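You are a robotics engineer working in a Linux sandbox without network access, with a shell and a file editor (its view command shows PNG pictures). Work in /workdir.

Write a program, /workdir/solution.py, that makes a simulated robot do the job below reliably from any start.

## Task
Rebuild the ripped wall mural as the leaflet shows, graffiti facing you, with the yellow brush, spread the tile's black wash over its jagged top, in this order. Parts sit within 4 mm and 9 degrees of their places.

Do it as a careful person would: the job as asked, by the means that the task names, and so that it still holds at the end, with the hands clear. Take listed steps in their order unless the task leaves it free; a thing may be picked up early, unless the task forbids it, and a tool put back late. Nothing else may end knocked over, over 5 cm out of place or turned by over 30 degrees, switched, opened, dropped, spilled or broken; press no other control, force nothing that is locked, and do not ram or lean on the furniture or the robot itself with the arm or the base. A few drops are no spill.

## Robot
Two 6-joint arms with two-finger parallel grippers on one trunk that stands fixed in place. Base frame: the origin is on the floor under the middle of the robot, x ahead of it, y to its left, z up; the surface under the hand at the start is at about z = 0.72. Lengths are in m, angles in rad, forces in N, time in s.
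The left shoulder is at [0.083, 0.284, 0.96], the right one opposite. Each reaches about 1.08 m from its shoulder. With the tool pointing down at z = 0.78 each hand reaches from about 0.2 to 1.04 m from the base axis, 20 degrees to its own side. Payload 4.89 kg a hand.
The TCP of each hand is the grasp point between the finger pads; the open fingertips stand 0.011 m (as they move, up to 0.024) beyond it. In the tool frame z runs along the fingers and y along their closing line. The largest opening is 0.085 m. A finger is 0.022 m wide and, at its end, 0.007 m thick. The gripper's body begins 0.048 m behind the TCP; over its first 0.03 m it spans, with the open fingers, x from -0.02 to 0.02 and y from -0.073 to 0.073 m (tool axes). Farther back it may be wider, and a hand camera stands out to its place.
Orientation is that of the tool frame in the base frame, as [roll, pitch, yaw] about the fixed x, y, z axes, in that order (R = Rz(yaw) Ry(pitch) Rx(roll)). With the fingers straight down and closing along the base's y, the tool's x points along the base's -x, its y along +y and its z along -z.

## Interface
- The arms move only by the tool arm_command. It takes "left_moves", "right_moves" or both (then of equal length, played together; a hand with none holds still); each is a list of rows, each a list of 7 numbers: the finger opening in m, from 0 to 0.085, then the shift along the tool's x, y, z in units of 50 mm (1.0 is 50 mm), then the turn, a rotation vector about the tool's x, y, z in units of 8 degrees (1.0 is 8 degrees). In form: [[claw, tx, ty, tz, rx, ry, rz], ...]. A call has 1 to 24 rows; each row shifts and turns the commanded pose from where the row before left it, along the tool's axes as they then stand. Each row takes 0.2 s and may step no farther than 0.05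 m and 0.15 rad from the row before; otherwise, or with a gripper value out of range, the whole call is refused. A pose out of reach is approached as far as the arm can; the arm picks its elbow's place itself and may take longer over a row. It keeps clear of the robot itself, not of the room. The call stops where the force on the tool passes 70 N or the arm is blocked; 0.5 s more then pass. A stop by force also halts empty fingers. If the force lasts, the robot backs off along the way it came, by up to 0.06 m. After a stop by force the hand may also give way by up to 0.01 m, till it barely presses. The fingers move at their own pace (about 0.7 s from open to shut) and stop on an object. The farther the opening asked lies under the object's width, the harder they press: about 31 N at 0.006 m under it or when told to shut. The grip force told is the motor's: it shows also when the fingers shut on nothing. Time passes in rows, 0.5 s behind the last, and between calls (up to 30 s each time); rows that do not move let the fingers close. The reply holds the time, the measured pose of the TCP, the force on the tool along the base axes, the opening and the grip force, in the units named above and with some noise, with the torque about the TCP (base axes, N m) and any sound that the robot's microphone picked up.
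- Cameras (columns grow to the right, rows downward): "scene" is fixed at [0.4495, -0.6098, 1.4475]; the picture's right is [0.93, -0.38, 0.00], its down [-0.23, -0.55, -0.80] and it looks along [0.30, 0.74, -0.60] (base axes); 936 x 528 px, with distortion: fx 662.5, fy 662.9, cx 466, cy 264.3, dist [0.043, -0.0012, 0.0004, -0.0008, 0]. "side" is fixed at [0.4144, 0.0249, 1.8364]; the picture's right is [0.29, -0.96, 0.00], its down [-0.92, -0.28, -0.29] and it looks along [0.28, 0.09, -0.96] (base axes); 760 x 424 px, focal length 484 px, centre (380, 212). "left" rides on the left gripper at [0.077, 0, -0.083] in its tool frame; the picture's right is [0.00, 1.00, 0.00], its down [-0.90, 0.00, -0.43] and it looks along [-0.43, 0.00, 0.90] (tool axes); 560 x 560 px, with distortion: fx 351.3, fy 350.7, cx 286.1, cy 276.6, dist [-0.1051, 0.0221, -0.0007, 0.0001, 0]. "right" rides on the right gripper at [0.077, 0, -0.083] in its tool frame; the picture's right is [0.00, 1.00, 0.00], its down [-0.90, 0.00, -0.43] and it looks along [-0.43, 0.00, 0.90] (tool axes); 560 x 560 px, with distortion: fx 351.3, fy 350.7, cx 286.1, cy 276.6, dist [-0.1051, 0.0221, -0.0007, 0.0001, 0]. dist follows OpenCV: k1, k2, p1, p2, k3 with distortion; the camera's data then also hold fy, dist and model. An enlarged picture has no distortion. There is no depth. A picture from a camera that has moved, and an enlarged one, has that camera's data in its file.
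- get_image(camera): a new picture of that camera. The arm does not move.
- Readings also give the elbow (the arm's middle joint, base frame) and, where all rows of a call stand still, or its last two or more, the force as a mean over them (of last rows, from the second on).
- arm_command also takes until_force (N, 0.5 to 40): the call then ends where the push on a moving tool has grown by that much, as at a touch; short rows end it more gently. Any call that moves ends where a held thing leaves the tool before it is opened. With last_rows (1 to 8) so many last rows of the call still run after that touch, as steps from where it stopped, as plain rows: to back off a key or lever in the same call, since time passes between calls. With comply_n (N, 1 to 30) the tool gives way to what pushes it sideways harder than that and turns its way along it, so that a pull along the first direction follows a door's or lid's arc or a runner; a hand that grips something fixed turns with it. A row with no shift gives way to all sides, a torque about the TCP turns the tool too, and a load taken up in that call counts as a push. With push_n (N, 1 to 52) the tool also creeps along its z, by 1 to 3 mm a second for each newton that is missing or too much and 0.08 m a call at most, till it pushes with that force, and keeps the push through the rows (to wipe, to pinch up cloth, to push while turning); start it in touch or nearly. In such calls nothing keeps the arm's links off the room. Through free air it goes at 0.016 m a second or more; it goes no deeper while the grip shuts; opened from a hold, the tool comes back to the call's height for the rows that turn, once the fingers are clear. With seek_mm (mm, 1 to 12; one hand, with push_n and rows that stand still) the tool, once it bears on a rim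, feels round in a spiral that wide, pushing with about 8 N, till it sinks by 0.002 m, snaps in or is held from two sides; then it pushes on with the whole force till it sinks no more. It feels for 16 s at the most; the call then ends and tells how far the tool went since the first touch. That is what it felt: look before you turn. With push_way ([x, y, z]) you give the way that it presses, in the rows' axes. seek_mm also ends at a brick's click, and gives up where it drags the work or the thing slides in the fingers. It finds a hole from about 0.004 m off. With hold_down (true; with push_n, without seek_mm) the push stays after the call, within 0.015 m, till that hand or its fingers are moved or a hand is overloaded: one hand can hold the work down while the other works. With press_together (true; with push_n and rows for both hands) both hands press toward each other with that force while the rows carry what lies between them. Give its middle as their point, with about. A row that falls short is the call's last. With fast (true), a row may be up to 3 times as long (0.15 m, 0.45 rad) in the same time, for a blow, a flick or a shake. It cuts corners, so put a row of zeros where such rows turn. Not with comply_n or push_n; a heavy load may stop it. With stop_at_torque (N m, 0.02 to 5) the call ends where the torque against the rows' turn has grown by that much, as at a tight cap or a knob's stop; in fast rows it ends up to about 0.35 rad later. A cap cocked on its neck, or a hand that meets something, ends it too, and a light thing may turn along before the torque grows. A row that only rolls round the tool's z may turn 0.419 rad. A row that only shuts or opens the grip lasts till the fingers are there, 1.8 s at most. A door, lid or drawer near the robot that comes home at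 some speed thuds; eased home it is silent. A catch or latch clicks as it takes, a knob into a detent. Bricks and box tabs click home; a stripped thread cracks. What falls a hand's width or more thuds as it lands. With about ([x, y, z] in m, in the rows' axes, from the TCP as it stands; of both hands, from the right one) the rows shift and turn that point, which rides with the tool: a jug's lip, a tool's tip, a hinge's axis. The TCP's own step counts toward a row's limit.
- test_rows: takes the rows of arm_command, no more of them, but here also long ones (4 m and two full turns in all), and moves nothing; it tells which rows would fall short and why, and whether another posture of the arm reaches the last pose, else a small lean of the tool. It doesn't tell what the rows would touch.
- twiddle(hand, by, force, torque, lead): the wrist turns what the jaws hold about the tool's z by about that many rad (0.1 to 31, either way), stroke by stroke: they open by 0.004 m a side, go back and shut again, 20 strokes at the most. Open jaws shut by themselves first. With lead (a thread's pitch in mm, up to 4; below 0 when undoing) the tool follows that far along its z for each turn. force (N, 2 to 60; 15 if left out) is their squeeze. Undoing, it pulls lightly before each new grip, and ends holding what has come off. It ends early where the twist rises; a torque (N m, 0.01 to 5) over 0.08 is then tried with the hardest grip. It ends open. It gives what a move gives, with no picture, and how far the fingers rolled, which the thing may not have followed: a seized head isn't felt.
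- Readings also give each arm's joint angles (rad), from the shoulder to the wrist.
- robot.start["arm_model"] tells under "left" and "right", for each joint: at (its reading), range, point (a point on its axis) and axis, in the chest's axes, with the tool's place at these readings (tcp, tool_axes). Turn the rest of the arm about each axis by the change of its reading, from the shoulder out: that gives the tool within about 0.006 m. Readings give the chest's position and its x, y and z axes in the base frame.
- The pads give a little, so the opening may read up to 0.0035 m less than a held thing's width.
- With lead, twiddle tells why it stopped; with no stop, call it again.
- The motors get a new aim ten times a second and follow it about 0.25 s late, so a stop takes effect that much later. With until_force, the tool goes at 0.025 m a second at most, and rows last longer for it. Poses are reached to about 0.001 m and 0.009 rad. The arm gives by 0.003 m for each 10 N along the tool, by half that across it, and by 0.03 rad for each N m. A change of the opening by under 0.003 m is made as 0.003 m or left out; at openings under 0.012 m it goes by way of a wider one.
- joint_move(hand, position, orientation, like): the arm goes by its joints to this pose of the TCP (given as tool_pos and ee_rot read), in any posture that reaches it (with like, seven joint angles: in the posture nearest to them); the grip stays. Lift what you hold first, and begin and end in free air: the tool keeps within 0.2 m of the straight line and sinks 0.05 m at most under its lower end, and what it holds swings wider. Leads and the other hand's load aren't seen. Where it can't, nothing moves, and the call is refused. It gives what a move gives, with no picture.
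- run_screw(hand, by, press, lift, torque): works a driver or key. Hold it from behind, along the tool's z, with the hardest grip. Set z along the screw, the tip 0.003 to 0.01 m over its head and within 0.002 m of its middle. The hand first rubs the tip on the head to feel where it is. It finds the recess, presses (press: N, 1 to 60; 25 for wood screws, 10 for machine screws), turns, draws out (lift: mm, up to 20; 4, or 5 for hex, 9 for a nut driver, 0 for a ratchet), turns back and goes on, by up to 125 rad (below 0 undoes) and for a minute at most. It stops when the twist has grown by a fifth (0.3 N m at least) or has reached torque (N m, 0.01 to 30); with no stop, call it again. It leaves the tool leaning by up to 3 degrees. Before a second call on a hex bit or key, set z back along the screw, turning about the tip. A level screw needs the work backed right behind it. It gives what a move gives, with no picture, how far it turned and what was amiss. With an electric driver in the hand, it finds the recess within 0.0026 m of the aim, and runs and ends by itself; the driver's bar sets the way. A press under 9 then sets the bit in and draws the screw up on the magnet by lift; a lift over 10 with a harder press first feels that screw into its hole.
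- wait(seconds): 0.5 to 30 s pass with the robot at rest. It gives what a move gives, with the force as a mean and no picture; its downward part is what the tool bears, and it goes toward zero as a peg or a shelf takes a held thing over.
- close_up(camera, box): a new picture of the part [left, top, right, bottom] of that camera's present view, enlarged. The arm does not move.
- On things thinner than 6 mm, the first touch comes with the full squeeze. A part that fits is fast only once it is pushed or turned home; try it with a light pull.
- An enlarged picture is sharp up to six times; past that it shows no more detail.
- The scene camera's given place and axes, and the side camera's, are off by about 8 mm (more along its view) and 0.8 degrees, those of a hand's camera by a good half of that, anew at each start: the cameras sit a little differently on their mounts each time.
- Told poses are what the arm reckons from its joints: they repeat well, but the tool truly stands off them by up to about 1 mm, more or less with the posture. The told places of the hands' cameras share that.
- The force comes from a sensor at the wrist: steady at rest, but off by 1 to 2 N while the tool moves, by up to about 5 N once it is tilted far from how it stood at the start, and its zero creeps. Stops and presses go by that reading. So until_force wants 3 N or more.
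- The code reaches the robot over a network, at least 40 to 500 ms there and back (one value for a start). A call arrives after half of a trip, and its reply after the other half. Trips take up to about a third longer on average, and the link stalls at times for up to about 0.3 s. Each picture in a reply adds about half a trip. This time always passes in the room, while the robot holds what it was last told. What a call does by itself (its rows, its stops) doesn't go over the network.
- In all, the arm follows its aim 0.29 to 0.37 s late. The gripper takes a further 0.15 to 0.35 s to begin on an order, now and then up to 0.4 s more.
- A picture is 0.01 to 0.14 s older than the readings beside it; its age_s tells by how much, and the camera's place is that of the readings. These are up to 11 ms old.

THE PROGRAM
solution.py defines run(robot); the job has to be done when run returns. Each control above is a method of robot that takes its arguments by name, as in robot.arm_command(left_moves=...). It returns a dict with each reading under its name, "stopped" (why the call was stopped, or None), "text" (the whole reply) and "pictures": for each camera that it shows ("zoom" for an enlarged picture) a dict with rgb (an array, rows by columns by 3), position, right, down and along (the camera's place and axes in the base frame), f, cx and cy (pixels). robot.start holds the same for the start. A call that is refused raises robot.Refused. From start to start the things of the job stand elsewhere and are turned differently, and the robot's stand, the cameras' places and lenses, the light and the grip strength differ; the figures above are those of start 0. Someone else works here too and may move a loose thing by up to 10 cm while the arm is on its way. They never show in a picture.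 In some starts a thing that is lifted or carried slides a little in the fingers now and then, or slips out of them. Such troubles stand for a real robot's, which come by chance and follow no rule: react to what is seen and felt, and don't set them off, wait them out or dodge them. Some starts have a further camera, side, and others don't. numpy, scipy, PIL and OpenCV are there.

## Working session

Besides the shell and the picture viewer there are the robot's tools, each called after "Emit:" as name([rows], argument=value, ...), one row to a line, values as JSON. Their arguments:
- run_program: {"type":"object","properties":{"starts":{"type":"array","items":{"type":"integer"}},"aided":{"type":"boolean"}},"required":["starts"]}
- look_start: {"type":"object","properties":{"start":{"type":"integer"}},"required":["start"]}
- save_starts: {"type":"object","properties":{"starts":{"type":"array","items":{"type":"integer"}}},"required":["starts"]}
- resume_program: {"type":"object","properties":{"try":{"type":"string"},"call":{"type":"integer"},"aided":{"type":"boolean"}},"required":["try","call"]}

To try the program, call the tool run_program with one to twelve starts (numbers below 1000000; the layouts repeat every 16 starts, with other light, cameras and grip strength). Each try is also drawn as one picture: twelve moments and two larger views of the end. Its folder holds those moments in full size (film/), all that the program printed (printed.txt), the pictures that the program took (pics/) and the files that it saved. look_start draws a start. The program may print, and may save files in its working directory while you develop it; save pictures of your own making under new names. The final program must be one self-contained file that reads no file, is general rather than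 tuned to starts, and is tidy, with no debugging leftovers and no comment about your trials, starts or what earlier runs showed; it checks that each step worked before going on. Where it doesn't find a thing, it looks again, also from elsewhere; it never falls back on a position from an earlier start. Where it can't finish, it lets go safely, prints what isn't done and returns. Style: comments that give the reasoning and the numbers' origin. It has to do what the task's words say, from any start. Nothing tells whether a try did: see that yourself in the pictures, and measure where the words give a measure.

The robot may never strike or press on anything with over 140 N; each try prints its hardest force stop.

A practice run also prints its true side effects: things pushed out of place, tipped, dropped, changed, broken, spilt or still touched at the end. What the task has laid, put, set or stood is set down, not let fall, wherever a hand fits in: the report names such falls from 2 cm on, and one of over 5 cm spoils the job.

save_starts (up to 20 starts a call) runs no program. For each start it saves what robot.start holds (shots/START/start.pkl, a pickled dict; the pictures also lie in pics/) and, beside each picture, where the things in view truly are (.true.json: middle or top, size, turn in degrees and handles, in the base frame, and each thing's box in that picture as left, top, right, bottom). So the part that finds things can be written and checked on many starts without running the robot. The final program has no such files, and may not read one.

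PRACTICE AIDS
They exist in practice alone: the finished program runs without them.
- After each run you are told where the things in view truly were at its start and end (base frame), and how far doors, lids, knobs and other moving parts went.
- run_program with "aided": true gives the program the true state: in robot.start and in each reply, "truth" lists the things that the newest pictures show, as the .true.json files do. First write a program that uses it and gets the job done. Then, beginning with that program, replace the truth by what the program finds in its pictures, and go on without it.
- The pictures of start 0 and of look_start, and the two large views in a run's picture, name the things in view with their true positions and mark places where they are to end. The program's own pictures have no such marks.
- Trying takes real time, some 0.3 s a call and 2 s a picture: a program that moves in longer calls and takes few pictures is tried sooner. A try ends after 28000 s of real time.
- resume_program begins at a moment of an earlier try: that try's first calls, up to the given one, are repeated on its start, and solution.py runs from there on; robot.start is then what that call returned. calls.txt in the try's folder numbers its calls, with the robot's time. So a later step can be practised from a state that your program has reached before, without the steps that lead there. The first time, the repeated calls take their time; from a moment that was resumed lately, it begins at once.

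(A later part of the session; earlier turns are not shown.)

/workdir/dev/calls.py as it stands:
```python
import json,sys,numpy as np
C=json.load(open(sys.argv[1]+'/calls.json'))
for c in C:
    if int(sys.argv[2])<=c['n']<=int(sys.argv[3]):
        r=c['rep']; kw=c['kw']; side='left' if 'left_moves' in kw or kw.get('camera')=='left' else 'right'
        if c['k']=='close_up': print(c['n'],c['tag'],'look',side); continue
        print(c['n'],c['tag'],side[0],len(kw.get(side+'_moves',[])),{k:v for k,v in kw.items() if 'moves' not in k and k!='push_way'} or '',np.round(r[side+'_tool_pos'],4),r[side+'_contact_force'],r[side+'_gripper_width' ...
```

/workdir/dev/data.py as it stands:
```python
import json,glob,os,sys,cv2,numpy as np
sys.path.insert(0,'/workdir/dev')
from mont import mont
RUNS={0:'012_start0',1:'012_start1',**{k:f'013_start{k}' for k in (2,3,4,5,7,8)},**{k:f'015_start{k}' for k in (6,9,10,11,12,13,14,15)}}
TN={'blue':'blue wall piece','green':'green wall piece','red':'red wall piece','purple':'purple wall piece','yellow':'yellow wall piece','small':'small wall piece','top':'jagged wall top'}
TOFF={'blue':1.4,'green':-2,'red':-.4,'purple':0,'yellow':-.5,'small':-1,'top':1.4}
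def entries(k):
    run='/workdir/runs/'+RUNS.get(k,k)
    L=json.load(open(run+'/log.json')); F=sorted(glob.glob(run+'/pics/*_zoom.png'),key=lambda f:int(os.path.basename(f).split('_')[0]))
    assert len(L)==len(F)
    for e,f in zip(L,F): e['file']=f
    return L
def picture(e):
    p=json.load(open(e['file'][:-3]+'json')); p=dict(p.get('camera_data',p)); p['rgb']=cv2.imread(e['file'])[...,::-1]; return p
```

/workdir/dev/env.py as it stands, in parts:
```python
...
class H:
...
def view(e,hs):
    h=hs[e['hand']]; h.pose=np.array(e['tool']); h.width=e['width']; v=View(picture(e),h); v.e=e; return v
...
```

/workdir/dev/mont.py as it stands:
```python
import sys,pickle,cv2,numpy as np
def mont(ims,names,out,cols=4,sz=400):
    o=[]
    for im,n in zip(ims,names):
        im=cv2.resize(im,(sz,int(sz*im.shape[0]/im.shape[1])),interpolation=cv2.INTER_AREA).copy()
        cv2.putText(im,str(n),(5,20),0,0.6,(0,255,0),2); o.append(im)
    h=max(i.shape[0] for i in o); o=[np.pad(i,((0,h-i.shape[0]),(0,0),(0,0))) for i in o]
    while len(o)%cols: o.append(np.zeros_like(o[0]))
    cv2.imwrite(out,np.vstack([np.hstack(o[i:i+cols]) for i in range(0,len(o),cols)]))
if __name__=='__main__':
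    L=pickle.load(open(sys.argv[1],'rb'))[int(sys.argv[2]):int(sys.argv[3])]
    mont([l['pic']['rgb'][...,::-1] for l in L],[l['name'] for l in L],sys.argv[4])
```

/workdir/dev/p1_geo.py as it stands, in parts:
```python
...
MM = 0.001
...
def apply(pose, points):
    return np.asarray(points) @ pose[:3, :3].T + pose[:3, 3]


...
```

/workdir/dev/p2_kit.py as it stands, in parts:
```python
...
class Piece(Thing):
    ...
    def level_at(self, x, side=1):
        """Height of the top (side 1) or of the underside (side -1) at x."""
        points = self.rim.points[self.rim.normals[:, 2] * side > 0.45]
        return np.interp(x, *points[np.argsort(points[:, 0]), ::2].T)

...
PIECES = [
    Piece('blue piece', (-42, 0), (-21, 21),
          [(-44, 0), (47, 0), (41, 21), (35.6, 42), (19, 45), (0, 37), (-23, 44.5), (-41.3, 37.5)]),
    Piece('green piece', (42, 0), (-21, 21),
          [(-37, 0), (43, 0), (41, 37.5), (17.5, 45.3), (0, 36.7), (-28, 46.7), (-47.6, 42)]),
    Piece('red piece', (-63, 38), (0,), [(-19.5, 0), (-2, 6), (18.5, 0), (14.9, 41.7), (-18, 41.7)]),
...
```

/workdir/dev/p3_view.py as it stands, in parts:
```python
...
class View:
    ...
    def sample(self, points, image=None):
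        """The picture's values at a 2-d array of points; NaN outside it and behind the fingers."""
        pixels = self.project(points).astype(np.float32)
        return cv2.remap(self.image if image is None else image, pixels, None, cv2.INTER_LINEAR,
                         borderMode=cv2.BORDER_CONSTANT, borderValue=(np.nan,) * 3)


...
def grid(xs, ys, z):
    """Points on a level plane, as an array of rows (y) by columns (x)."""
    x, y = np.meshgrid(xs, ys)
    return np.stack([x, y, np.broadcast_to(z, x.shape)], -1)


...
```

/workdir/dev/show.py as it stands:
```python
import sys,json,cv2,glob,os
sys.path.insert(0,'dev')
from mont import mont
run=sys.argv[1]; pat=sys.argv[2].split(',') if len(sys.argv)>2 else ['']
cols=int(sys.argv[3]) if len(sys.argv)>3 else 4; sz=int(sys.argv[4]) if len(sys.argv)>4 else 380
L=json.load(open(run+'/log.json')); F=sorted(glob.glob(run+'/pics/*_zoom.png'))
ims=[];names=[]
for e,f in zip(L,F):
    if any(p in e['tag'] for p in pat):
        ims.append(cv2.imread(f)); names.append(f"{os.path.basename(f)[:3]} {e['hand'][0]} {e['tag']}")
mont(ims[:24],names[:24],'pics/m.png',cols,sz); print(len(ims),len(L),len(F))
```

Emit:
run_program(starts=[8,12,13,14,15], aided=true)

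```text
start 8: the program ran to its end; ended at 665 s after 281 calls; force stops 0; side effects: none; picture: runs/021_start8/film.png
truly, at the start (base frame, m): blue wall piece middle [0.896, -0.243, 0.743], turned -122.0 degrees; green wall piece middle [0.777, 0.261, 0.744], turned -81.0 degrees; red wall piece middle [0.795, -0.112, 0.741], turned -135.0 degrees; purple wall piece middle [0.643, 0.238, 0.741], turned -173.0 degrees; yellow wall piece middle [0.851, 0.419, 0.741], turned -48.0 degrees; small wall piece middle [0.745, -0.251, 0.736], turned 126.0 degrees; jagged wall top middle [0.847, 0.251, 0.748], turned -104.0 degrees; yellow brush middle [0.714, 0.094, 0.744], turned -76.0 degrees; wash tile middle [0.65, -0.2, 0.724], turned -87.0 degrees; mould plate middle [0.71, -0.342, 0.75], turned -90.0 degrees; mould plate middle [0.71, -0.386, 0.75], turned -90.0 degrees; mould plate middle [0.71, -0.43, 0.75], turned -90.0 degrees; plate holder middle [0.71, -0.43, 0.727], turned -90.0 degrees; mould plate middle [0.71, -0.474, 0.75], turned -90.0 degrees; brush rest middle [0.712, 0.103, 0.732], turned -76.0 degrees; mould side middle [0.826, -0.43, 0.756], turned -90.0 degrees
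truly, at the end (base frame, m): blue wall piece middle [0.82, 0.11, 0.763], turned -90.0 degrees; green wall piece middle [0.819, 0.029, 0.764], turned -90.0 degrees; red wall piece middle [0.819, 0.133, 0.799], turned -90.0 degrees; purple wall piece middle [0.82, 0.007, 0.799], turned -90.0 degrees; yellow wall piece middle [0.82, 0.07, 0.799], turned -90.0 degrees; small wall piece middle [0.819, 0.009, 0.836], turned -90.0 degrees; jagged wall top middle [0.82, 0.091, 0.848], turned 91.0 degrees; yellow brush middle [0.713, 0.098, 0.744], turned -76.0 degrees; mould plate middle [0.71, -0.518, 0.75], turned -90.0 degrees; mould plate middle [0.71, -0.474, 0.75], turned -90.0 degrees; mould plate middle [0.71, -0.43, 0.75], turned -90.0 degrees
28|70s cal True [0.8193 0.0707] -89.76 [[-2.0, -0.4, -1.2], [-4.0, 3.5, -1.2]] 25 cpu 1
55|126s survey 27 cpu 14 185 blue[-2.1 -1.4 0.0|0.9] green[-1.5 -0.7 0.0|0.1] red[-1.1 -1.0 0.0|0.4] purple[1.6 -0.6 0.0|0.5] yellow[-1.3 -0.6 0.0|0.1] small[1.7 -1.2 0.0|-0.3] jagged[1.5 1.0 0.0|0.1] tile[-1.4 0.5 4.0|-179.5] brush[0.8 -0.4 0.0|-0.2]
76|180s blue piece right c3.2 lean10 cpu1 hover [-0.8 -0.1 0.0|0.8] n8 mount n7 | h 2 [-1.3 -0.9 0.0|0.2]
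96|228s green piece left c2.5 lean-0 cpu1 hover [-1.1 -1.1 0.0|0.3] n6 mount n8 | h 0 [-1.7 0.4 0.0|0.2]
114|266s red piece left c0.0 lean-0 cpu0 hover [0.1 -1.1 0.0|0.6] n5 mount n7 | h 0 [-1.1 -0.0 0.0|0.2]
132|306s purple piece left c0.0 lean-0 cpu0 hover [1.0 0.0 0.0|0.8] n5 mount n7 | h 0 [-0.7 -0.5 0.0|-0.8]
150|345s yellow piece left c0.0 lean-0 cpu1 hover [-1.0 -0.8 0.0|0.2] n5 mount n7 | h 1 [-1.2 -0.7 0.0|0.2]
171|393s small piece right c0.6 lean-0 cpu0 hover [0.3 -0.0 0.0|-0.6] n7 mount n8 | h 0 [-0.6 0.5 0.0|-0.8]
191|437s jagged top left c0.0 lean-0 cpu1 hover [0.4 0.7 0.0|0.0] n6 mount n8 | h 1 [-0.3 -0.8 0.0|0.2]
201|459s cover None
207|472s dip tip [60.4 -0.  64.2]
236|549s cover 0.982
242|562s dip tip [59.8 -0.  60.8]
271|638s cover 0.984
280|659s brush [-0.2 -1.2 0.0|-0.1]
The mural is rebuilt and its top is washed.
281|665s end

start 12: the program ran to its end; ended at 735 s after 340 calls; force stops 0; side effects: none; picture: runs/021_start12/film.png
truly, at the start (base frame, m): blue wall piece middle [0.925, -0.117, 0.743], turned 96.0 degrees; green wall piece middle [0.808, 0.314, 0.744], turned -109.0 degrees; red wall piece middle [0.854, -0.254, 0.741], turned 14.0 degrees; purple wall piece middle [0.982, 0.301, 0.741], turned 174.0 degrees; yellow wall piece middle [0.652, 0.305, 0.741], turned -162.0 degrees; small wall piece middle [0.746, -0.024, 0.736], turned -34.0 degrees; jagged wall top middle [0.628, 0.198, 0.748], turned -138.0 degrees; yellow brush middle [0.665, 0.003, 0.744], turned -81.0 degrees; mould plate middle [0.71, -0.342, 0.75], turned -90.0 degrees; mould plate middle [0.71, -0.386, 0.75], turned -90.0 degrees; mould plate middle [0.71, -0.43, 0.75], turned -90.0 degrees; mould plate middle [0.71,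 -0.474, 0.75], turned -90.0 degrees; plate holder middle [0.71, -0.43, 0.727], turned -90.0 degrees; mould side middle [0.826, -0.43, 0.756], turned -90.0 degrees; wash tile middle [0.65, -0.2, 0.724], turned -87.0 degrees; mould plate middle [0.71, -0.518, 0.75], turned -90.0 degrees
truly, at the end (base frame, m): blue wall piece middle [0.819, 0.111, 0.763], turned -90.0 degrees; green wall piece middle [0.82, 0.031, 0.764], turned -90.0 degrees; red wall piece middle [0.82, 0.134, 0.799], turned -90.0 degrees; purple wall piece middle [0.821, 0.008, 0.799], turned -90.0 degrees; yellow wall piece middle [0.82, 0.071, 0.799], turned -90.0 degrees; small wall piece middle [0.819, 0.01, 0.836], turned -90.0 degrees; jagged wall top middle [0.82, 0.091, 0.848], turned 90.0 degrees; yellow brush middle [0.662, 0.012, 0.744], turned -81.0 degrees; mould plate middle [0.71, -0.518, 0.75], turned -90.0 degrees; mould plate middle [0.71, -0.474, 0.75], turned -90.0 degrees; mould plate middle [0.71, -0.43, 0.75], turned -90.0 degrees
28|64s cal True [0.8197 0.0707] -89.87 [[4.4, -5.9, 0.6], [-3.4, 1.7, -1.6]] 25 cpu 1
68|154s survey 40 cpu 14 173 blue[1.6 0.1 0.0|0.2] green[-0.7 -0.9 0.0|-0.3] red[0.6 1.3 0.0|0.2] purple[1.4 -0.3 0.0|0.1] yellow[0.1 -0.7 0.0|0.1] small[-0.2 1.0 0.0|-0.0] jagged[0.7 0.4 0.0|0.7] tile[-1.2 0.4 4.0|90.4] brush[0.1 0.1 0.0|-0.0]
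68|154s blue piece right c0.3 lean10 FERRY [ 0.77 -0.13] cpu1
106|236s blue piece left c1.8 lean20 cpu1 hover [0.5 0.1 0.0|-0.2] n6 mount n7 | h 1 [-0.3 0.6 0.0|0.1]
127|284s green piece right c1.6 lean40 cpu0 hover [-0.8 0.3 0.0|-0.1] n7 mount n8 | h 1 [0.3 -0.2 0.0|0.1]
146|322s red piece right c0.7 lean20 cpu0 hover [0.1 0.7 0.0|0.0] n5 mount n8 | h 0 [0.9 -0.4 0.0|0.1]
165|364s purple piece left c0.7 lean-10 cpu0 hover [1.2 0.1 0.0|-0.1] n6 mount n7 | h 0 [0.3 -1.1 0.0|0.1]
184|403s yellow piece left c1.1 lean-0 cpu1 hover [-0.8 -1.0 0.0|0.1] n6 mount n7 | h 0 [-0.2 -0.3 0.0|0.1]
the small piece is not where it was seen; looking again
213|458s survey 25 cpu 2 162 small[0.9 0.9 0.0|-0.1] jagged[1.2 0.8 0.0|0.6] tile[-0.7 0.6 4.0|90.3] brush[-0.5 0.7 0.0|0.0]
231|490s small piece left c0.6 lean-0 cpu0 hover [-0.2 0.2 0.0|-0.6] n5 mount n7 | h -1 [0.3 0.8 0.0|-0.9]
249|525s jagged top left c0.0 lean-0 cpu0 hover [0.1 0.1 0.0|0.6] n5 mount n7 | h 0 [0.7 -0.3 0.0|0.1]
259|544s cover None
265|556s dip tip [60.4  0.  61.9]
294|628s cover 0.955
300|638s dip tip [58.5  0.  59.6]
329|709s cover 0.978
338|729s brush [0.5 0.2 0.0|0.2]
The mural is rebuilt and its top is washed.
340|735s end

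start 13: the program ran to its end; ended at 1020 s after 413 calls; force stops 0; side effects: none; picture: runs/021_start13/film.png
truly, at the start (base frame, m): blue wall piece middle [0.86, -0.188, 0.743], turned -60.0 degrees; green wall piece middle [0.736, 0.241, 0.744], turned -74.0 degrees; red wall piece middle [0.858, 0.014, 0.741], turned 51.0 degrees; purple wall piece middle [0.834, 0.307, 0.741], turned 8.0 degrees; yellow wall piece middle [0.992, 0.394, 0.741], turned 12.0 degrees; small wall piece middle [0.783, -0.206, 0.736], turned -10.0 degrees; jagged wall top middle [0.624, 0.258, 0.748], turned -46.0 degrees; yellow brush middle [0.624, 0.051, 0.744], turned -99.0 degrees; wash tile middle [0.6, -0.25, 0.724], turned -87.0 degrees; mould plate middle [0.66, -0.392, 0.75], turned -90.0 degrees; brush rest middle [0.625, 0.061, 0.732], turned -99.0 degrees
truly, at the end (base frame, m): blue wall piece middle [0.77, 0.061, 0.763], turned -90.0 degrees; green wall piece middle [0.771, -0.02, 0.764], turned -90.0 degrees; red wall piece middle [0.771, 0.084, 0.799], turned -90.0 degrees; purple wall piece middle [0.77, -0.042, 0.799], turned -90.0 degrees; yellow wall piece middle [0.77, 0.021, 0.799], turned -90.0 degrees; small wall piece middle [0.77, -0.041, 0.836], turned -90.0 degrees; jagged wall top middle [0.771, 0.039, 0.848], turned 90.0 degrees; yellow brush middle [0.626, 0.06, 0.744], turned -100.0 degrees; mould plate middle [0.66, -0.48, 0.75], turned -90.0 degrees; mould plate middle [0.66, -0.524, 0.75], turned -90.0 degrees; mould plate middle [0.66, -0.436, 0.75], turned -90.0 degrees; mould plate middle [0.66, -0.568, 0.75], turned -90.0 degrees; mould plate middle [0.66, -0.392, 0.75], turned -90.0 degrees; plate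 holder middle [0.66, -0.48, 0.727], turned -90.0 degrees
28|71s cal True [0.7703 0.0204] -90.13 [[-2.6, -2.4, -3.0], [-1.2, -1.4, 3.8]] 25 cpu 1
64|162s survey 36 cpu 14 176 blue[-0.2 0.2 0.0|0.4] green[-0.2 0.6 0.0|-0.4] red[-0.5 -0.1 0.0|0.4] purple[0.8 -0.0 0.0|-0.1] yellow[-0.5 -0.9 0.0|-0.5] small[0.4 0.8 0.0|-0.3] jagged[-0.1 -1.1 0.0|-0.4] tile[-0.9 0.6 4.0|90.2] brush[0.6 0.3 0.0|-0.7]
83|209s blue piece left c1.7 lean30 cpu1 hover [1.2 1.9 0.0|0.0] n6 mount n7 | h 1 [1.0 0.4 0.0|-0.1]
103|261s green piece right c1.6 lean40 cpu1 hover [-0.9 0.2 0.0|-0.3] n6 mount n8 | h 1 [0.6 -0.8 0.0|-0.1]
122|307s red piece left c0.5 lean-0 cpu0 hover [-0.1 -0.8 0.0|0.1] n6 mount n7 | h 1 [0.2 -0.5 0.0|-0.1]
140|347s purple piece left c0.0 lean-0 cpu0 hover [1.0 0.5 0.0|-0.0] n5 mount n7 | h 1 [0.6 0.2 0.0|-0.1]
159|391s yellow piece left c0.9 lean-10 cpu1 hover [0.4 0.4 0.0|-0.4] n5 mount n8 | h 2 [-0.9 0.3 0.0|-0.1]
178|433s small piece right c0.6 lean-0 cpu0 hover [0.6 0.9 0.0|-0.1] n6 mount n7 | h 0 [0.6 0.2 0.0|-0.1]
198|480s jagged top left c0.0 lean-0 cpu1 hover [0.1 -1.7 0.0|-0.5] n6 mount n8 | h 2 [-1.0 0.4 0.0|-0.1]
208|502s cover None
214|515s dip tip [59.  -0.  64.9]
243|593s cover 0.921
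249|606s dip tip [58.4 -0.  64.3]
278|683s cover 0.946
284|696s dip tip [60.3 -0.  58.9]
301|745s STROKE FAILED -0.01
307|759s dip tip [67.3 -0.  48.5]
321|800s STROKE FAILED -0.01
the brush did not touch the wash; looking again
360|881s survey 26 cpu 3 185 tile[-0.9 0.7 4.0|90.1] brush[1.2 1.3 0.0|-0.5]
374|914s dip tip [59.7 -0.  62.8]
403|993s cover 0.978
412|1015s brush [0.6 0.1 0.0|-0.3]
The mural is rebuilt and its top is washed.
413|1020s end

start 14: the program ran to its end; ended at 657 s after 334 calls; force stops 0; side effects: none; picture: runs/021_start14/film.png
truly, at the start (base frame, m): blue wall piece middle [0.926, 0.098, 0.743], turned -94.0 degrees; green wall piece middle [0.699, 0.369, 0.744], turned -82.0 degrees; red wall piece middle [0.6, 0.158, 0.741], turned -140.0 degrees; purple wall piece middle [0.915, 0.391, 0.741], turned -1.0 degrees; yellow wall piece middle [0.986, 0.51, 0.741], turned -75.0 degrees; small wall piece middle [0.792, 0.014, 0.736], turned 19.0 degrees; jagged wall top middle [0.942, 0.287, 0.748], turned 89.0 degrees; yellow brush middle [0.702, 0.165, 0.744], turned -61.0 degrees; wash tile middle [0.65, -0.05, 0.724], turned -87.0 degrees; mould plate middle [0.71, -0.192, 0.75], turned -90.0 degrees; mould plate middle [0.71, -0.236, 0.75], turned -90.0 degrees; brush rest middle [0.697, 0.174, 0.732], turned -61.0 degrees; mould plate middle [0.71, -0.28, 0.75], turned -90.0 degrees; plate holder middle [0.71, -0.28, 0.727], turned -90.0 degrees
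truly, at the end (base frame, m): blue wall piece middle [0.82, 0.261, 0.763], turned -90.0 degrees; green wall piece middle [0.82, 0.181, 0.764], turned -90.0 degrees; red wall piece middle [0.82, 0.283, 0.8], turned -90.0 degrees; purple wall piece middle [0.923, 0.383, 0.741], turned -12.0 degrees; yellow wall piece middle [0.986, 0.51, 0.741], turned -75.0 degrees; small wall piece middle [0.792, 0.014, 0.736], turned 19.0 degrees; jagged wall top middle [0.942, 0.287, 0.748], turned 89.0 degrees; yellow brush middle [0.702, 0.165, 0.744], turned -61.0 degrees
 0.0|-0.2]
124|287s red piece left c0.0 lean-0 cpu0 hover [-1.1 0.5 0.0|-0.8] n5 mount n7 | h 1 [-0.3 1.0 -1.0|-0.2]
   STOP 133 ['build:purple'] stopped in row 5 (left hand): the held thing left the tool; the commanded pose is now the measured one
the purple piece is not in the fingers any more; looking again
157|344s survey 22 cpu 9 160 purple[2.2 -1.0 0.0|-0.3] yellow[1.1 1.5 0.0|-0.7] small[0.7 -1.5 0.0|-0.9] jagged[0.8 1.1 0.0|0.2] tile[0.5 1.5 4.0|90.1] brush[1.7 0.8 0.0|-0.3]
no hand gets at the purple piece; looking again
179|389s survey 22 cpu 1 163 purple[0.8 -1.6 0.0|0.1] yellow[0.9 -0.4 0.0|-0.4] small[0.9 -1.3 0.0|-0.8] jagged[1.3 0.4 0.0|0.4] tile[0.1 0.9 4.0|90.0] brush[1.7 0.6 0.0|0.1]
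no hand gets at the purple piece; looking again
201|426s survey 22 cpu 1 158 purple[0.9 -1.4 0.0|-0.0] yellow[1.1 -0.4 0.0|-0.6] small[0.5 -1.7 0.0|-0.5] jagged[0.8 0.5 0.0|0.5] tile[0.8 1.1 4.0|90.1] brush[1.1 0.6 0.0|-0.2]
no hand gets at the purple piece; looking again
223|466s survey 22 cpu 1 161 purple[2.0 -1.0 0.0|0.0] yellow[0.8 1.4 0.0|-0.7] small[0.6 -1.5 0.0|-0.9] jagged[0.6 1.0 0.0|0.3] tile[0.6 1.5 4.0|90.1] brush[1.4 0.9 0.0|-0.4]
no hand gets at the purple piece; looking again
245|502s survey 22 cpu 1 164 purple[0.7 -1.7 0.0|0.3] yellow[0.7 -0.6 0.0|-0.4] small[0.8 -1.2 0.0|-0.8] jagged[1.2 0.2 0.0|0.4] tile[0.2 1.0 4.0|90.1] brush[1.3 0.5 0.0|0.0]
no hand gets at the purple piece; looking again
267|540s survey 22 cpu 1 163 purple[1.3 -1.1 0.0|-0.3] yellow[1.2 -0.3 0.0|-0.6] small[0.6 -1.6 0.0|-0.7] jagged[0.9 0.6 0.0|0.5] tile[0.6 1.4 4.0|90.1] brush[1.2 0.5 0.0|0.0]
no hand gets at the purple piece; looking again
289|579s survey 22 cpu 1 169 purple[1.8 -1.2 0.0|0.2] yellow[0.8 1.3 0.0|-0.7] small[0.6 -1.4 0.0|-0.7] jagged[0.5 0.9 0.0|0.5] tile[0.5 1.6 4.0|90.0] brush[1.4 0.7 0.0|-0.4]
no hand gets at the purple piece; looking again
311|616s survey 22 cpu 1 161 purple[0.8 -1.5 0.0|0.1] yellow[0.9 -0.4 0.0|-0.5] small[1.0 -1.5 0.0|-0.9] jagged[1.2 0.3 0.0|0.2] tile[0.4 0.8 4.0|90.1] brush[1.6 0.7 0.0|0.0]
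no hand gets at the purple piece; looking again
333|653s survey 22 cpu 1 184 purple[1.2 -1.3 0.0|-0.4] yellow[1.2 -0.3 0.0|-0.7] small[0.5 -1.7 0.0|-0.5] jagged[0.9 0.5 0.0|0.5] tile[0.8 1.1 4.0|90.1] brush[1.3 0.4 0.0|0.0]
no hand gets at the purple piece; looking again
Gave up: ten attempts were not enough. Not done: mounting the purple piece, mounting the yellow piece, mounting the small piece, mounting the jagged top, the wash
334|657s end

start 15: the program ran to its end; ended at 1167 s after 456 calls; force stops 0; side effects: none; picture: runs/021_start15/film.png
truly, at the start (base frame, m): blue wall piece middle [0.873, -0.088, 0.743], turned 35.0 degrees; green wall piece middle [0.809, 0.356, 0.744], turned -114.0 degrees; red wall piece middle [0.778, -0.181, 0.741], turned -131.0 degrees; purple wall piece middle [1.033, 0.316, 0.741], turned -42.0 degrees; yellow wall piece middle [0.696, 0.168, 0.741], turned -84.0 degrees; small wall piece middle [0.78, -0.088, 0.736], turned 74.0 degrees; jagged wall top middle [0.663, 0.275, 0.748], turned 23.0 degrees; yellow brush middle [0.629, 0.08, 0.744], turned -93.0 degrees; wash tile middle [0.65, -0.15, 0.724], turned -87.0 degrees; mould plate middle [0.71, -0.292, 0.75], turned -90.0 degrees; mould plate middle [0.71, -0.336, 0.75], turned -90.0 degrees; brush rest middle [0.63, 0.09, 0.732], turned -93.0 degrees; mould plate middle [0.71, -0.38, 0.75], turned -90.0 degrees; plate holder middle [0.71, -0.38, 0.727], turned -90.0 degrees
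truly, at the end (base frame, m): blue wall piece middle [0.819, 0.161, 0.763], turned -90.0 degrees; green wall piece middle [0.82, 0.08, 0.764], turned -90.0 degrees; red wall piece middle [0.821, 0.184, 0.799], turned -90.0 degrees; purple wall piece middle [0.82, 0.058, 0.799], turned -90.0 degrees; yellow wall piece middle [0.82, 0.121, 0.799], turned -90.0 degrees; small wall piece middle [0.82, 0.058, 0.836], turned -90.0 degrees; jagged wall top middle [0.82, 0.139, 0.848], turned 90.0 degrees; yellow brush middle [0.632, 0.093, 0.744], turned -93.0 degrees; mould plate middle [0.71, -0.468, 0.75], turned -90.0 degrees; mould plate middle [0.71, -0.424, 0.75], turned -90.0 degrees
28|78s cal True [0.8198 0.1201] -90.14 [[-1.7, 1.6, 3.4], [3.8, -1.4, 6.0]] 25 cpu 1
62|156s survey 34 cpu 15 180 blue[-0.7 0.0 0.0|0.4] green[-0.4 -0.2 0.0|-0.2] red[-0.1 -0.3 0.0|0.3] purple[0.4 -0.7 0.0|-0.1] yellow[-1.0 -0.4 0.0|-0.6] small[0.5 0.4 0.0|0.6] jagged[-1.2 -0.6 0.0|-0.2] tile[-0.1 0.5 4.0|90.2] brush[0.0 0.3 0.0|0.1]
85|221s blue piece left c1.6 lean40 cpu1 hover [2.1 0.7 0.0|0.2] n6 mount n11 | h 1 [-0.7 0.9 0.0|-0.1]
111|286s green piece left c1.8 lean20 cpu0 hover [-2.0 -0.5 0.0|-0.1] n6 mount n14 | h 1 [-0.1 -0.3 0.0|-0.1]
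   STOP 122 ['build:red'] stopped in row 5 (right hand): the held thing left the tool; the commanded pose is now the measured one
the red piece is not in the fingers any more; looking again
145|355s survey 21 cpu 9 175 red[0.1 0.3 0.0|0.2] purple[0.7 0.3 0.0|-0.1] yellow[-1.0 0.4 0.0|-0.4] small[0.3 0.0 0.0|0.3] jagged[-1.4 -1.0 0.0|-0.4] tile[0.4 0.3 4.0|90.1] brush[-0.5 0.7 0.0|-0.1]
165|414s red piece right c1.6 lean40 cpu0 hover [-0.4 0.3 0.0|-0.6] n7 mount n7 | h 0 [0.5 -1.0 0.0|-0.1]
184|464s purple piece left c0.7 lean20 cpu0 hover [0.7 1.5 0.0|-0.4] n6 mount n7 | h 1 [0.9 -0.3 0.0|-0.1]
202|504s yellow piece left c0.0 lean-0 cpu1 hover [-0.5 0.8 0.0|-0.5] n5 mount n7 | h 1 [0.4 -0.2 0.0|-0.1]
221|548s small piece left c0.6 lean-0 cpu0 hover [1.1 -0.7 0.0|-0.8] n5 mount n8 | h 0 [-0.1 -0.3 0.0|-0.1]
   STOP 230 ['build:jagged'] stopped in row 5 (left hand): the held thing left the tool; the commanded pose is now the measured one
the jagged top is not in the fingers any more; looking again
256|622s survey 24 cpu 8 188 jagged[-0.6 0.1 0.0|-0.2] tile[-0.6 0.0 4.0|90.2] brush[-0.9 0.3 0.0|0.5]
274|662s jagged top left c0.0 lean-0 cpu1 hover [0.3 -0.0 0.0|-0.7] n5 mount n7 | h 1 [0.3 -0.1 0.0|-0.1]
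283|682s cover None
289|697s dip tip [61.4 -0.  63.8]
318|780s cover 0.915
324|794s dip tip [55.9  0.  63.9]
347|862s STROKE FAILED 0.01
353|875s dip tip [47.9  0.  70.9]
376|944s STROKE FAILED 0.01
382|958s dip tip [38.9  0.  75.9]
411|1042s cover 0.969
417|1057s dip tip [34.6  0.  76.3]
446|1139s cover 0.977
455|1162s brush [0.2 0.3 0.0|-0.4]
The mural is rebuilt and its top is washed.
456|1166s end
```

```bash
cd /workdir && python3 dev/show.py runs/021_start15 "brightness,dip" 5 300; python3 dev/calls.py runs/021_start15 283 412 | cut -c1-150
```

```text
14 91 91
283 paint brightness look left
284 paint dip l 11  [ 0.6075 -0.1477  0.916 ] [0.2, -0.4, -1.2] 0.0135 20.2 
285 paint dip look left
286 paint dip look left
287 paint dip l 10  [ 0.6408 -0.1499  0.8315] [0.5, -0.3, -1.3] 0.0135 20.1 
288 paint dip l 24 {'until_force': 3.0} [ 0.6415 -0.1495  0.8163] [0.2, -0.7, -0.4] 0.0135 20.5 stopped in row 19 (left hand): the force on the tool c
289 paint dip l 4  [ 0.6413 -0.1497  0.8758] [0.4, -0.7, -1.3] 0.0135 19.8 
290 paint stroke l 18  [0.8146 0.1935 0.9931] [0.5, -0.2, -1.5] 0.0135 19.9 
291 paint stroke l 5 {'until_force': 6} [0.814  0.1952 0.9724] [0.2, -0.2, -1.4] 0.0135 20.2 
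292 paint stroke l 24 {'until_force': 3.0} [0.8141 0.1949 0.9615] [0.3, -0.2, -0.2] 0.0135 20.2 stopped in row 15 (left hand): the force on the tool c
293 paint stroke l 11 {'push_n': 1.6} [0.8146 0.1731 0.9633] [0.5, 2.1, 1.8] 0.0135 20.2 
294 paint stroke l 11 {'push_n': 1.6} [0.8141 0.1502 0.9607] [0.7, -0.5, -1.8] 0.0135 19.7 
295 paint stroke l 11 {'push_n': 1.6} [0.8138 0.1285 0.9589] [0.4, 0.7, 1.5] 0.0135 20.0 
296 paint stroke l 11 {'push_n': 1.6} [0.8141 0.1066 0.958 ] [0.5, 1.7, 1.9] 0.0135 20.5 
297 paint stroke l 11 {'push_n': 1.6} [0.8138 0.0842 0.9511] [0.2, -0.6, -1.5] 0.0135 20.7 
298 paint stroke l 2  [0.8141 0.0844 0.9862] [-0.2, -0.1, -1.6] 0.0135 20.9 
299 paint stroke l 7  [0.8037 0.1958 0.9905] [0.8, -0.4, -1.3] 0.0135 20.8 
300 paint stroke l 4 {'until_force': 6} [0.8035 0.194  0.9727] [-0.1, -0.5, -1.6] 0.0135 20.2 
301 paint stroke l 24 {'until_force': 3.0} [0.8041 0.1938 0.9609] [-0.1, -0.2, -0.3] 0.0135 20.8 stopped in row 15 (left hand): the force on the tool 
302 paint stroke l 11 {'push_n': 1.4} [0.8038 0.1729 0.9631] [0.1, 2.2, 2.0] 0.0135 20.5 
303 paint stroke l 11 {'push_n': 1.4} [0.804  0.1498 0.9602] [0.3, -0.5, -1.3] 0.0135 20.6 
304 paint stroke l 11 {'push_n': 1.4} [0.804  0.1284 0.9584] [0.5, 0.4, 1.1] 0.0135 20.3 
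305 paint stroke l 11 {'push_n': 1.4} [0.8038 0.1066 0.9575] [0.1, 1.5, 2.0] 0.0135 20.7 
306 paint stroke l 11 {'push_n': 1.4} [0.8038 0.084  0.9496] [0.0, -0.3, -1.1] 0.0133 20.2 
307 paint stroke l 2  [0.8039 0.0841 0.985 ] [0.7, -0.9, -1.8] 0.0133 20.7 
308 paint stroke l 7  [0.8234 0.1951 0.9911] [0.4, -0.5, -1.5] 0.0133 21.0 
309 paint stroke l 4 {'until_force': 6} [0.8238 0.1949 0.972 ] [0.3, -0.4, -1.1] 0.0135 20.4 
310 paint stroke l 24 {'until_force': 3.0} [0.8245 0.1947 0.9606] [0.1, -0.4, -0.3] 0.0135 20.3 stopped in row 15 (left hand): the force on the tool c
311 paint stroke l 11 {'push_n': 1.9} [0.8243 0.1732 0.9625] [0.6, 1.9, 1.6] 0.0135 20.1 
312 paint stroke l 11 {'push_n': 1.9} [0.8247 0.1507 0.9589] [0.0, -0.1, -1.6] 0.0135 20.7 
313 paint stroke l 11 {'push_n': 1.9} [0.8242 0.1283 0.9558] [0.3, 0.7, 0.7] 0.0135 21.3 
314 paint stroke l 11 {'push_n': 1.9} [0.8238 0.1068 0.9548] [0.1, 1.0, 1.5] 0.0135 20.7 
315 paint stroke l 11 {'push_n': 1.9} [0.8238 0.0843 0.9473] [-0.4, -0.5, -2.0] 0.0135 21.3 
316 paint stroke l 2  [0.8241 0.0845 0.9828] [0.5, -0.2, -1.9] 0.0135 21.0 
317 paint brightness l 5  [0.7786 0.1411 1.035 ] [0.2, -1.0, -1.6] 0.0135 20.5 
318 paint brightness look left
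319 paint dip l 11  [ 0.6125 -0.1476  0.9139] [0.3, -0.3, -1.9] 0.0135 20.5 
320 paint dip look left
321 paint dip look left
322 paint dip l 10  [ 0.641  -0.1497  0.8246] [0.1, -0.8, -1.7] 0.0135 21.1 
323 paint dip l 24 {'until_force': 3.0} [ 0.6413 -0.15    0.8122] [-0.2, -1.0, -0.6] 0.0135 20.9 stopped in row 16 (left hand): the force on the tool 
324 paint dip l 4  [ 0.6412 -0.1497  0.8711] [0.1, -0.4, -1.9] 0.0135 20.9 
325 paint stroke l 15  [0.8109 0.084  0.9761] [0.3, -0.2, -1.8] 0.0135 21.0 
326 paint stroke l 5 {'until_force': 6} [0.809  0.0848 0.9559] [0.5, -0.8, -1.2] 0.0135 21.0 
327 paint stroke l 24 {'until_force': 3.0} [0.8099 0.0841 0.9452] [0.4, -0.7, -0.3] 0.0135 20.8 stopped in row 15 (left hand): the force on the tool c
328 paint stroke l 11 {'push_n': 1.8} [0.8098 0.1041 0.9529] [0.2, -6.9, 2.4] 0.0135 21.7 
329 paint stroke l 11 {'push_n': 1.8} [0.8101 0.1267 0.9539] [-0.2, -4.2, 3.4] 0.0135 20.8 
330 paint stroke l 11 {'push_n': 1.8} [0.8096 0.1496 0.9557] [0.0, -3.0, 2.9] 0.0135 21.1 
331 paint stroke l 11 {'push_n': 1.8} [0.8099 0.1699 0.9591] [0.1, -5.7, 5.0] 0.0135 21.5 
332 paint stroke l 11 {'push_n': 1.8} [0.8102 0.1943 0.957 ] [0.2, -1.7, 1.0] 0.0135 20.5 
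333 paint stroke l 2  [0.8102 0.1944 0.9916] [0.0, -0.7, -1.7] 0.0135 21.1 
334 paint stroke l 8  [0.7996 0.0854 0.9731] [-0.2, -0.1, -1.5] 0.0135 21.2 
335 paint stroke l 4 {'until_force': 6} [0.7994 0.0847 0.9557] [-0.1, -0.3, -1.3] 0.0135 21.3 
336 paint stroke l 24 {'until_force': 3.0} [0.8003 0.0838 0.943 ] [0.7, -0.7, -0.5] 0.0135 20.9 stopped in row 17 (left hand): the force on the tool c
337 paint stroke l 11 {'push_n': 1.7} [0.8001 0.1042 0.9521] [0.0, -6.4, 3.5] 0.014 21.8 
338 paint stroke l 11 {'push_n': 1.7} [0.8    0.1271 0.9534] [0.1, -3.5, 2.7] 0.0135 19.9 
339 paint stroke l 11 {'push_n': 1.7} [0.8004 0.1498 0.9554] [-0.3, -2.1, 1.5] 0.0135 20.5 
340 paint stroke l 11 {'push_n': 1.7} [0.8003 0.1704 0.9591] [-0.3, -5.3, 4.0] 0.0135 21.4 
341 paint stroke l 11 {'push_n': 1.7} [0.8008 0.1941 0.9565] [-0.2, -2.8, 3.5] 0.0135 20.2 
342 paint stroke l 2  [0.8008 0.1945 0.9889] [0.4, 0.1, -1.3] 0.0135 20.6 
343 paint stroke l 8  [0.8192 0.085  0.9738] [0.0, -0.4, -1.3] 0.0135 20.5 
344 paint stroke l 4 {'until_force': 6} [0.8193 0.0852 0.9558] [0.6, -0.4, -1.4] 0.0135 20.8 
345 paint stroke l 24 {'until_force': 3.0} [0.8203 0.0844 0.9433] [0.2, -0.6, -0.7] 0.0135 20.1 stopped in row 16 (left hand): the force on the tool c
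346 paint stroke l 11 {'push_n': 1.6} [0.821  0.107  0.9463] [0.3, -0.4, -1.4] 0.0133 20.3 
347 paint stroke l 2  [0.8202 0.1066 0.9819] [0.3, -0.9, -2.0] 0.0133 19.9 
348 paint dip l 15  [ 0.6098 -0.1474  0.9096] [0.4, -0.4, -1.3] 0.0133 19.9 
349 paint dip look left
350 paint dip look left
351 paint dip l 10  [ 0.6364 -0.1492  0.8191] [-0.1, -0.4, -1.4] 0.0133 20.2 
352 paint dip l 24 {'until_force': 3.0} [ 0.6365 -0.1493  0.811 ] [0.7, -0.6, -0.4] 0.0133 19.6 stopped in row 12 (left hand): the force on the tool c
353 paint dip l 3  [ 0.6363 -0.149   0.8704] [0.4, -0.2, -1.8] 0.0133 19.3 
354 paint stroke l 15  [0.8004 0.0834 0.975 ] [0.3, -0.7, -1.6] 0.0133 19.5 
355 paint stroke l 5 {'until_force': 6} [0.7989 0.0851 0.955 ] [0.1, -0.1, -1.4] 0.0133 19.5 
356 paint stroke l 24 {'until_force': 3.0} [0.7997 0.0849 0.9431] [0.7, -1.3, -0.7] 0.0133 20.0 stopped in row 15 (left hand): the force on the tool c
357 paint stroke l 11 {'push_n': 1.6} [0.7999 0.1049 0.9518] [0.3, -5.2, 2.9] 0.0135 20.3 
358 paint stroke l 11 {'push_n': 1.6} [0.8001 0.128  0.9529] [0.2, -3.3, 2.1] 0.0135 20.3 
359 paint stroke l 11 {'push_n': 1.6} [0.7998 0.1502 0.9548] [-0.2, -2.8, 3.1] 0.0135 20.5 
360 paint stroke l 11 {'push_n': 1.6} [0.7999 0.1709 0.9582] [0.0, -4.9, 3.9] 0.0135 20.7 
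361 paint stroke l 11 {'push_n': 1.6} [0.8002 0.1953 0.9559] [0.1, -2.2, 1.7] 0.0135 20.6 
362 paint stroke l 2  [0.7998 0.1954 0.9883] [0.4, -0.4, -1.7] 0.0135 19.8 
363 paint stroke l 8  [0.7892 0.0851 0.9717] [-0.2, -0.3, -1.7] 0.0135 20.4 
364 paint stroke l 4 {'until_force': 6} [0.7896 0.085  0.9554] [0.0, -0.3, -1.6] 0.0135 20.7 
365 paint stroke l 24 {'until_force': 3.0} [0.7895 0.0846 0.9416] [0.7, -1.4, -0.8] 0.0135 21.0 stopped in row 17 (left hand): the force on the tool c
366 paint stroke l 11 {'push_n': 1.4} [0.7896 0.1043 0.9496] [-0.3, -5.7, 3.2] 0.0135 21.1 
367 paint stroke l 11 {'push_n': 1.4} [0.7898 0.1283 0.9513] [-0.1, -2.8, 1.9] 0.0135 20.4 
368 paint stroke l 11 {'push_n': 1.4} [0.7897 0.1501 0.953 ] [0.2, -2.6, 1.9] 0.0135 20.6 
369 paint stroke l 11 {'push_n': 1.4} [0.79   0.1727 0.9566] [-0.4, -2.0, 2.9] 0.0135 20.6 
370 paint stroke l 11 {'push_n': 1.4} [0.7901 0.1948 0.9538] [0.3, -1.9, 0.6] 0.0135 20.4 
371 paint stroke l 2  [0.7902 0.195  0.9877] [0.7, -0.3, -1.9] 0.0135 20.1 
372 paint stroke l 8  [0.8084 0.0846 0.9725] [-0.4, 0.0, -1.2] 0.0135 20.3 
373 paint stroke l 4 {'until_force': 6} [0.809  0.0852 0.9544] [0.0, -0.3, -1.5] 0.0135 20.8 
374 paint stroke l 24 {'until_force': 3.0} [0.8104 0.0845 0.9369] [0.4, -0.5, -1.7] 0.0135 20.7 stopped in row 21 (left hand): the force on the tool c
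375 paint stroke l 11 {'push_n': 1.5} [0.8111 0.1065 0.9406] [3.7, -3.7, 1.3] 0.0135 19.9 
376 paint stroke l 2  [0.8107 0.107  0.9752] [0.2, -0.2, -1.5] 0.0135 20.4 
377 paint dip l 15  [ 0.5986 -0.1478  0.9087] [0.1, -0.6, -1.8] 0.0135 20.4 
378 paint dip look left
379 paint dip look left
380 paint dip l 10  [ 0.6253 -0.1483  0.8159] [0.0, -0.4, -1.2] 0.0135 20.5 
381 paint dip l 24 {'until_force': 3.0} [ 0.626  -0.1484  0.8075] [0.5, -0.2, -0.7] 0.0133 20.5 stopped in row 12 (left hand): the force on the tool c
382 paint dip l 3  [ 0.626  -0.1486  0.8676] [0.0, -0.3, -1.9] 0.0133 20.3 
383 paint stroke l 15  [0.7898 0.0835 0.9707] [0.1, -0.4, -1.7] 0.0135 20.5 
384 paint stroke l 4 {'until_force': 6} [0.7897 0.0847 0.9512] [0.0, -0.4, -1.4] 0.0135 20.4 
385 paint stroke l 24 {'until_force': 3.0} [0.7897 0.0845 0.937 ] [0.1, -0.8, -0.4] 0.0135 20.0 stopped in row 17 (left hand): the force on the tool c
386 paint stroke l 11 {'push_n': 1.6} [0.7899 0.1044 0.9454] [-0.3, -6.6, 3.2] 0.0135 21.7 
387 paint stroke l 11 {'push_n': 1.6} [0.7901 0.127  0.9474] [-0.3, -3.9, 2.6] 0.0135 20.7 
388 paint stroke l 11 {'push_n': 1.6} [0.7902 0.1498 0.9491] [0.8, -2.9, 2.1] 0.0135 21.1 
389 paint stroke l 11 {'push_n': 1.6} [0.7906 0.1703 0.9527] [-0.1, -5.5, 4.1] 0.0135 21.0 
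390 paint stroke l 11 {'push_n': 1.6} [0.7905 0.1945 0.9505] [-0.1, -1.3, 1.2] 0.0135 21.0 
391 paint stroke l 2  [0.7903 0.1947 0.9842] [0.4, -0.2, -1.9] 0.0135 20.6 
392 paint stroke l 8  [0.7794 0.085  0.9688] [-0.1, -0.6, -1.8] 0.0135 20.4 
393 paint stroke l 4 {'until_force': 6} [0.7789 0.0855 0.9512] [0.5, -0.4, -1.9] 0.0135 21.1 
394 paint stroke l 24 {'until_force': 3.0} [0.7792 0.0847 0.9365] [0.4, -0.7, -0.9] 0.0135 20.6 stopped in row 18 (left hand): the force on the tool c
395 paint stroke l 11 {'push_n': 1.1} [0.7797 0.105  0.9455] [0.2, -5.8, 2.9] 0.0135 21.1 
396 paint stroke l 11 {'push_n': 1.1} [0.7798 0.1287 0.9471] [-0.1, -2.8, 1.4] 0.0135 20.8 
397 paint stroke l 11 {'push_n': 1.1} [0.78   0.1506 0.949 ] [-0.3, -2.7, 1.8] 0.0135 20.7 
398 paint stroke l 11 {'push_n': 1.1} [0.7802 0.1733 0.9524] [-0.4, -2.4, 2.6] 0.0135 21.0 
399 paint stroke l 11 {'push_n': 1.1} [0.7796 0.1945 0.9501] [0.6, -2.0, 2.0] 0.0135 20.3 
400 paint stroke l 2  [0.78   0.1953 0.9833] [0.6, -0.7, -2.0] 0.0135 20.5 
401 paint stroke l 8  [0.7993 0.0847 0.9693] [0.4, -0.4, -2.0] 0.0135 20.2 
402 paint stroke l 4 {'until_force': 6} [0.7998 0.0857 0.9517] [0.1, -0.3, -1.6] 0.0135 21.0 
403 paint stroke l 24 {'until_force': 3.0} [0.7999 0.0854 0.9369] [0.3, -0.7, -0.8] 0.0135 21.1 stopped in row 18 (left hand): the force on the tool c
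404 paint stroke l 11 {'push_n': 1.4} [0.8003 0.1048 0.9451] [0.3, -6.0, 2.8] 0.0135 21.2 
405 paint stroke l 11 {'push_n': 1.4} [0.8004 0.1279 0.9467] [1.0, -3.0, 1.7] 0.0135 20.6 
406 paint stroke l 11 {'push_n': 1.4} [0.8003 0.1501 0.9485] [0.0, -2.5, 1.7] 0.0135 21.0 
407 paint stroke l 11 {'push_n': 1.4} [0.8007 0.171  0.9519] [0.7, -5.1, 3.5] 0.0135 20.1 
408 paint stroke l 11 {'push_n': 1.4} [0.8003 0.1953 0.9496] [0.6, -1.4, 0.7] 0.0135 20.1 
409 paint stroke l 2  [0.8007 0.1955 0.984 ] [-0.1, -0.4, -2.0] 0.0135 21.1 
410 paint brightness l 5  [0.7543 0.1406 1.025 ] [0.3, -0.2, -2.1] 0.0135 21.0 
411 paint brightness look left
412 paint dip l 11  [ 0.5881 -0.147   0.9057] [0.7, -0.2, -2.0] 0.0135 20.7 
```

View /workdir/pics/m.png

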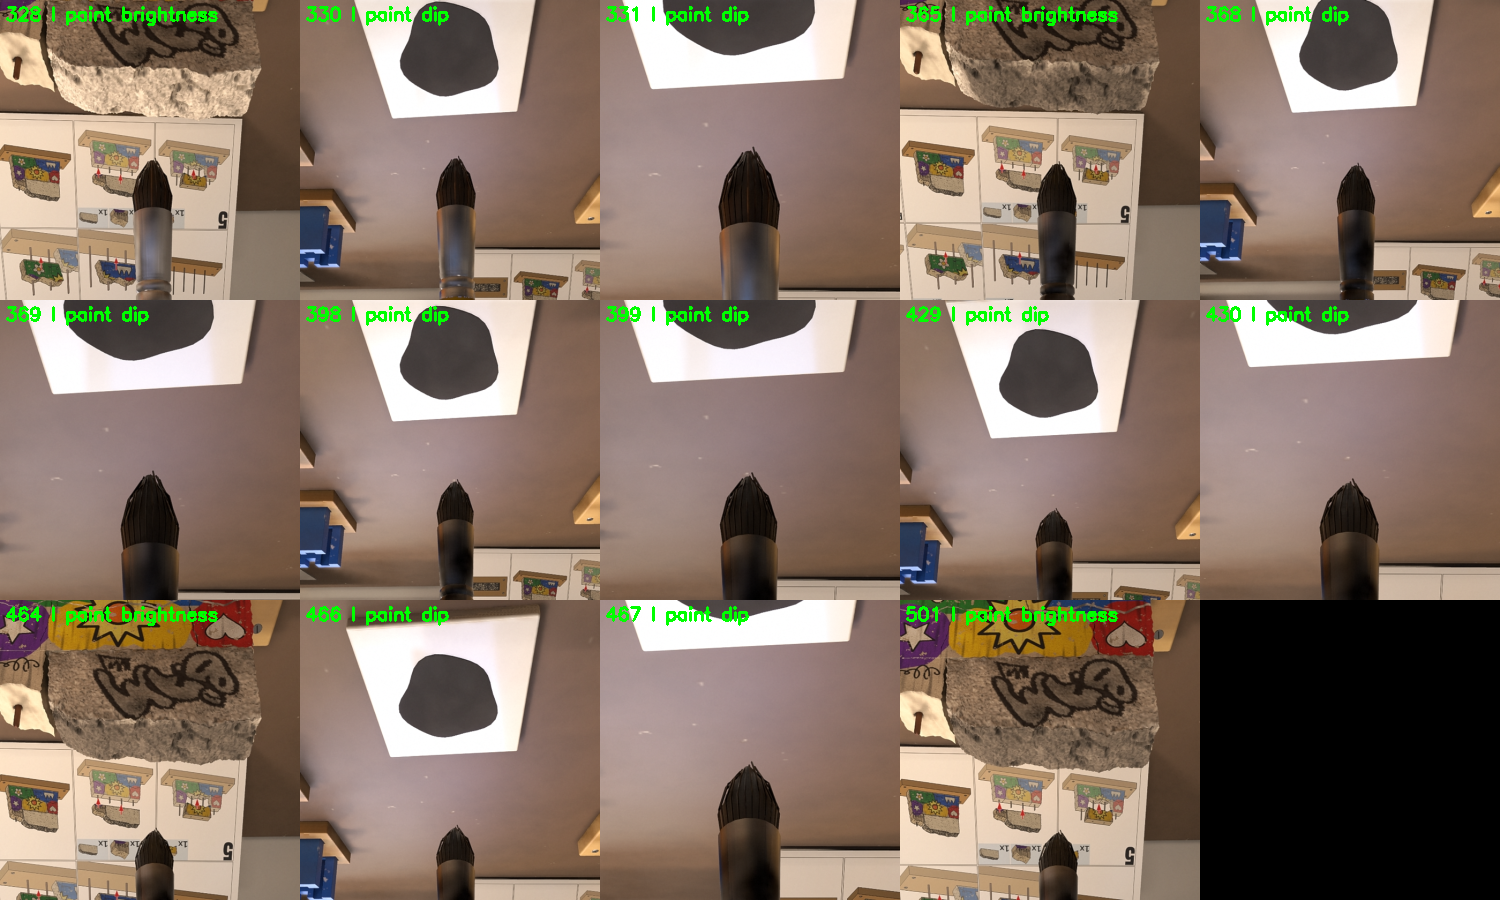

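```bash
cd /workdir && cat > dev/t_cover.py <<'E'
exec(open('/workdir/dev/env.py').read())
rows=[]
TOP=PIECES[-1]
for run in sys.argv[1:]:
    E=[e for e in entries(run) if 'brightness' in e['tag']]
    ims=[];dry=None
    for e in E[:3]:
        hs={s:H(s) for s in ('left','right')}; hs[e['hand']].mount_error=np.array(e['mount'])
        v=view(e,hs); seat=np.array(e['base'])@TOP.seat
        xs,ys=np.arange(-64,68,.33)*MM,np.arange(22,-22,-.33)*MM
        rgb=v.sample(apply(seat,grid(xs,ys,TOP.level_at(xs))),cv2.imread(e['file']).astype(np.float32))
        ims.append(np.nan_to_num(rgb).astype(np.uint8))
        b=v.sample(apply(seat,grid(xs,ys,TOP.level_at(xs))))[...,0]-np.nanmedian(v.sample(apply(seat,TOP.cells)[None])[...,0])
        if dry is None: dry=b
        elif len(ims)==2: d=np.clip(np.nan_to_num(dry-b)*255,0,255).astype(np.uint8); dd=cv2.applyColorMap(d,cv2.COLORMAP_JET)
    rows.append(np.hstack(ims+[dd]))
cv2.imwrite('pics/m.png',np.vstack(rows))
E
python3 dev/t_cover.py 021_start8 021_start12 021_start13 021_start15 020_start4 020_start5 020_start11 019_start1
```

```text
(no output)
```

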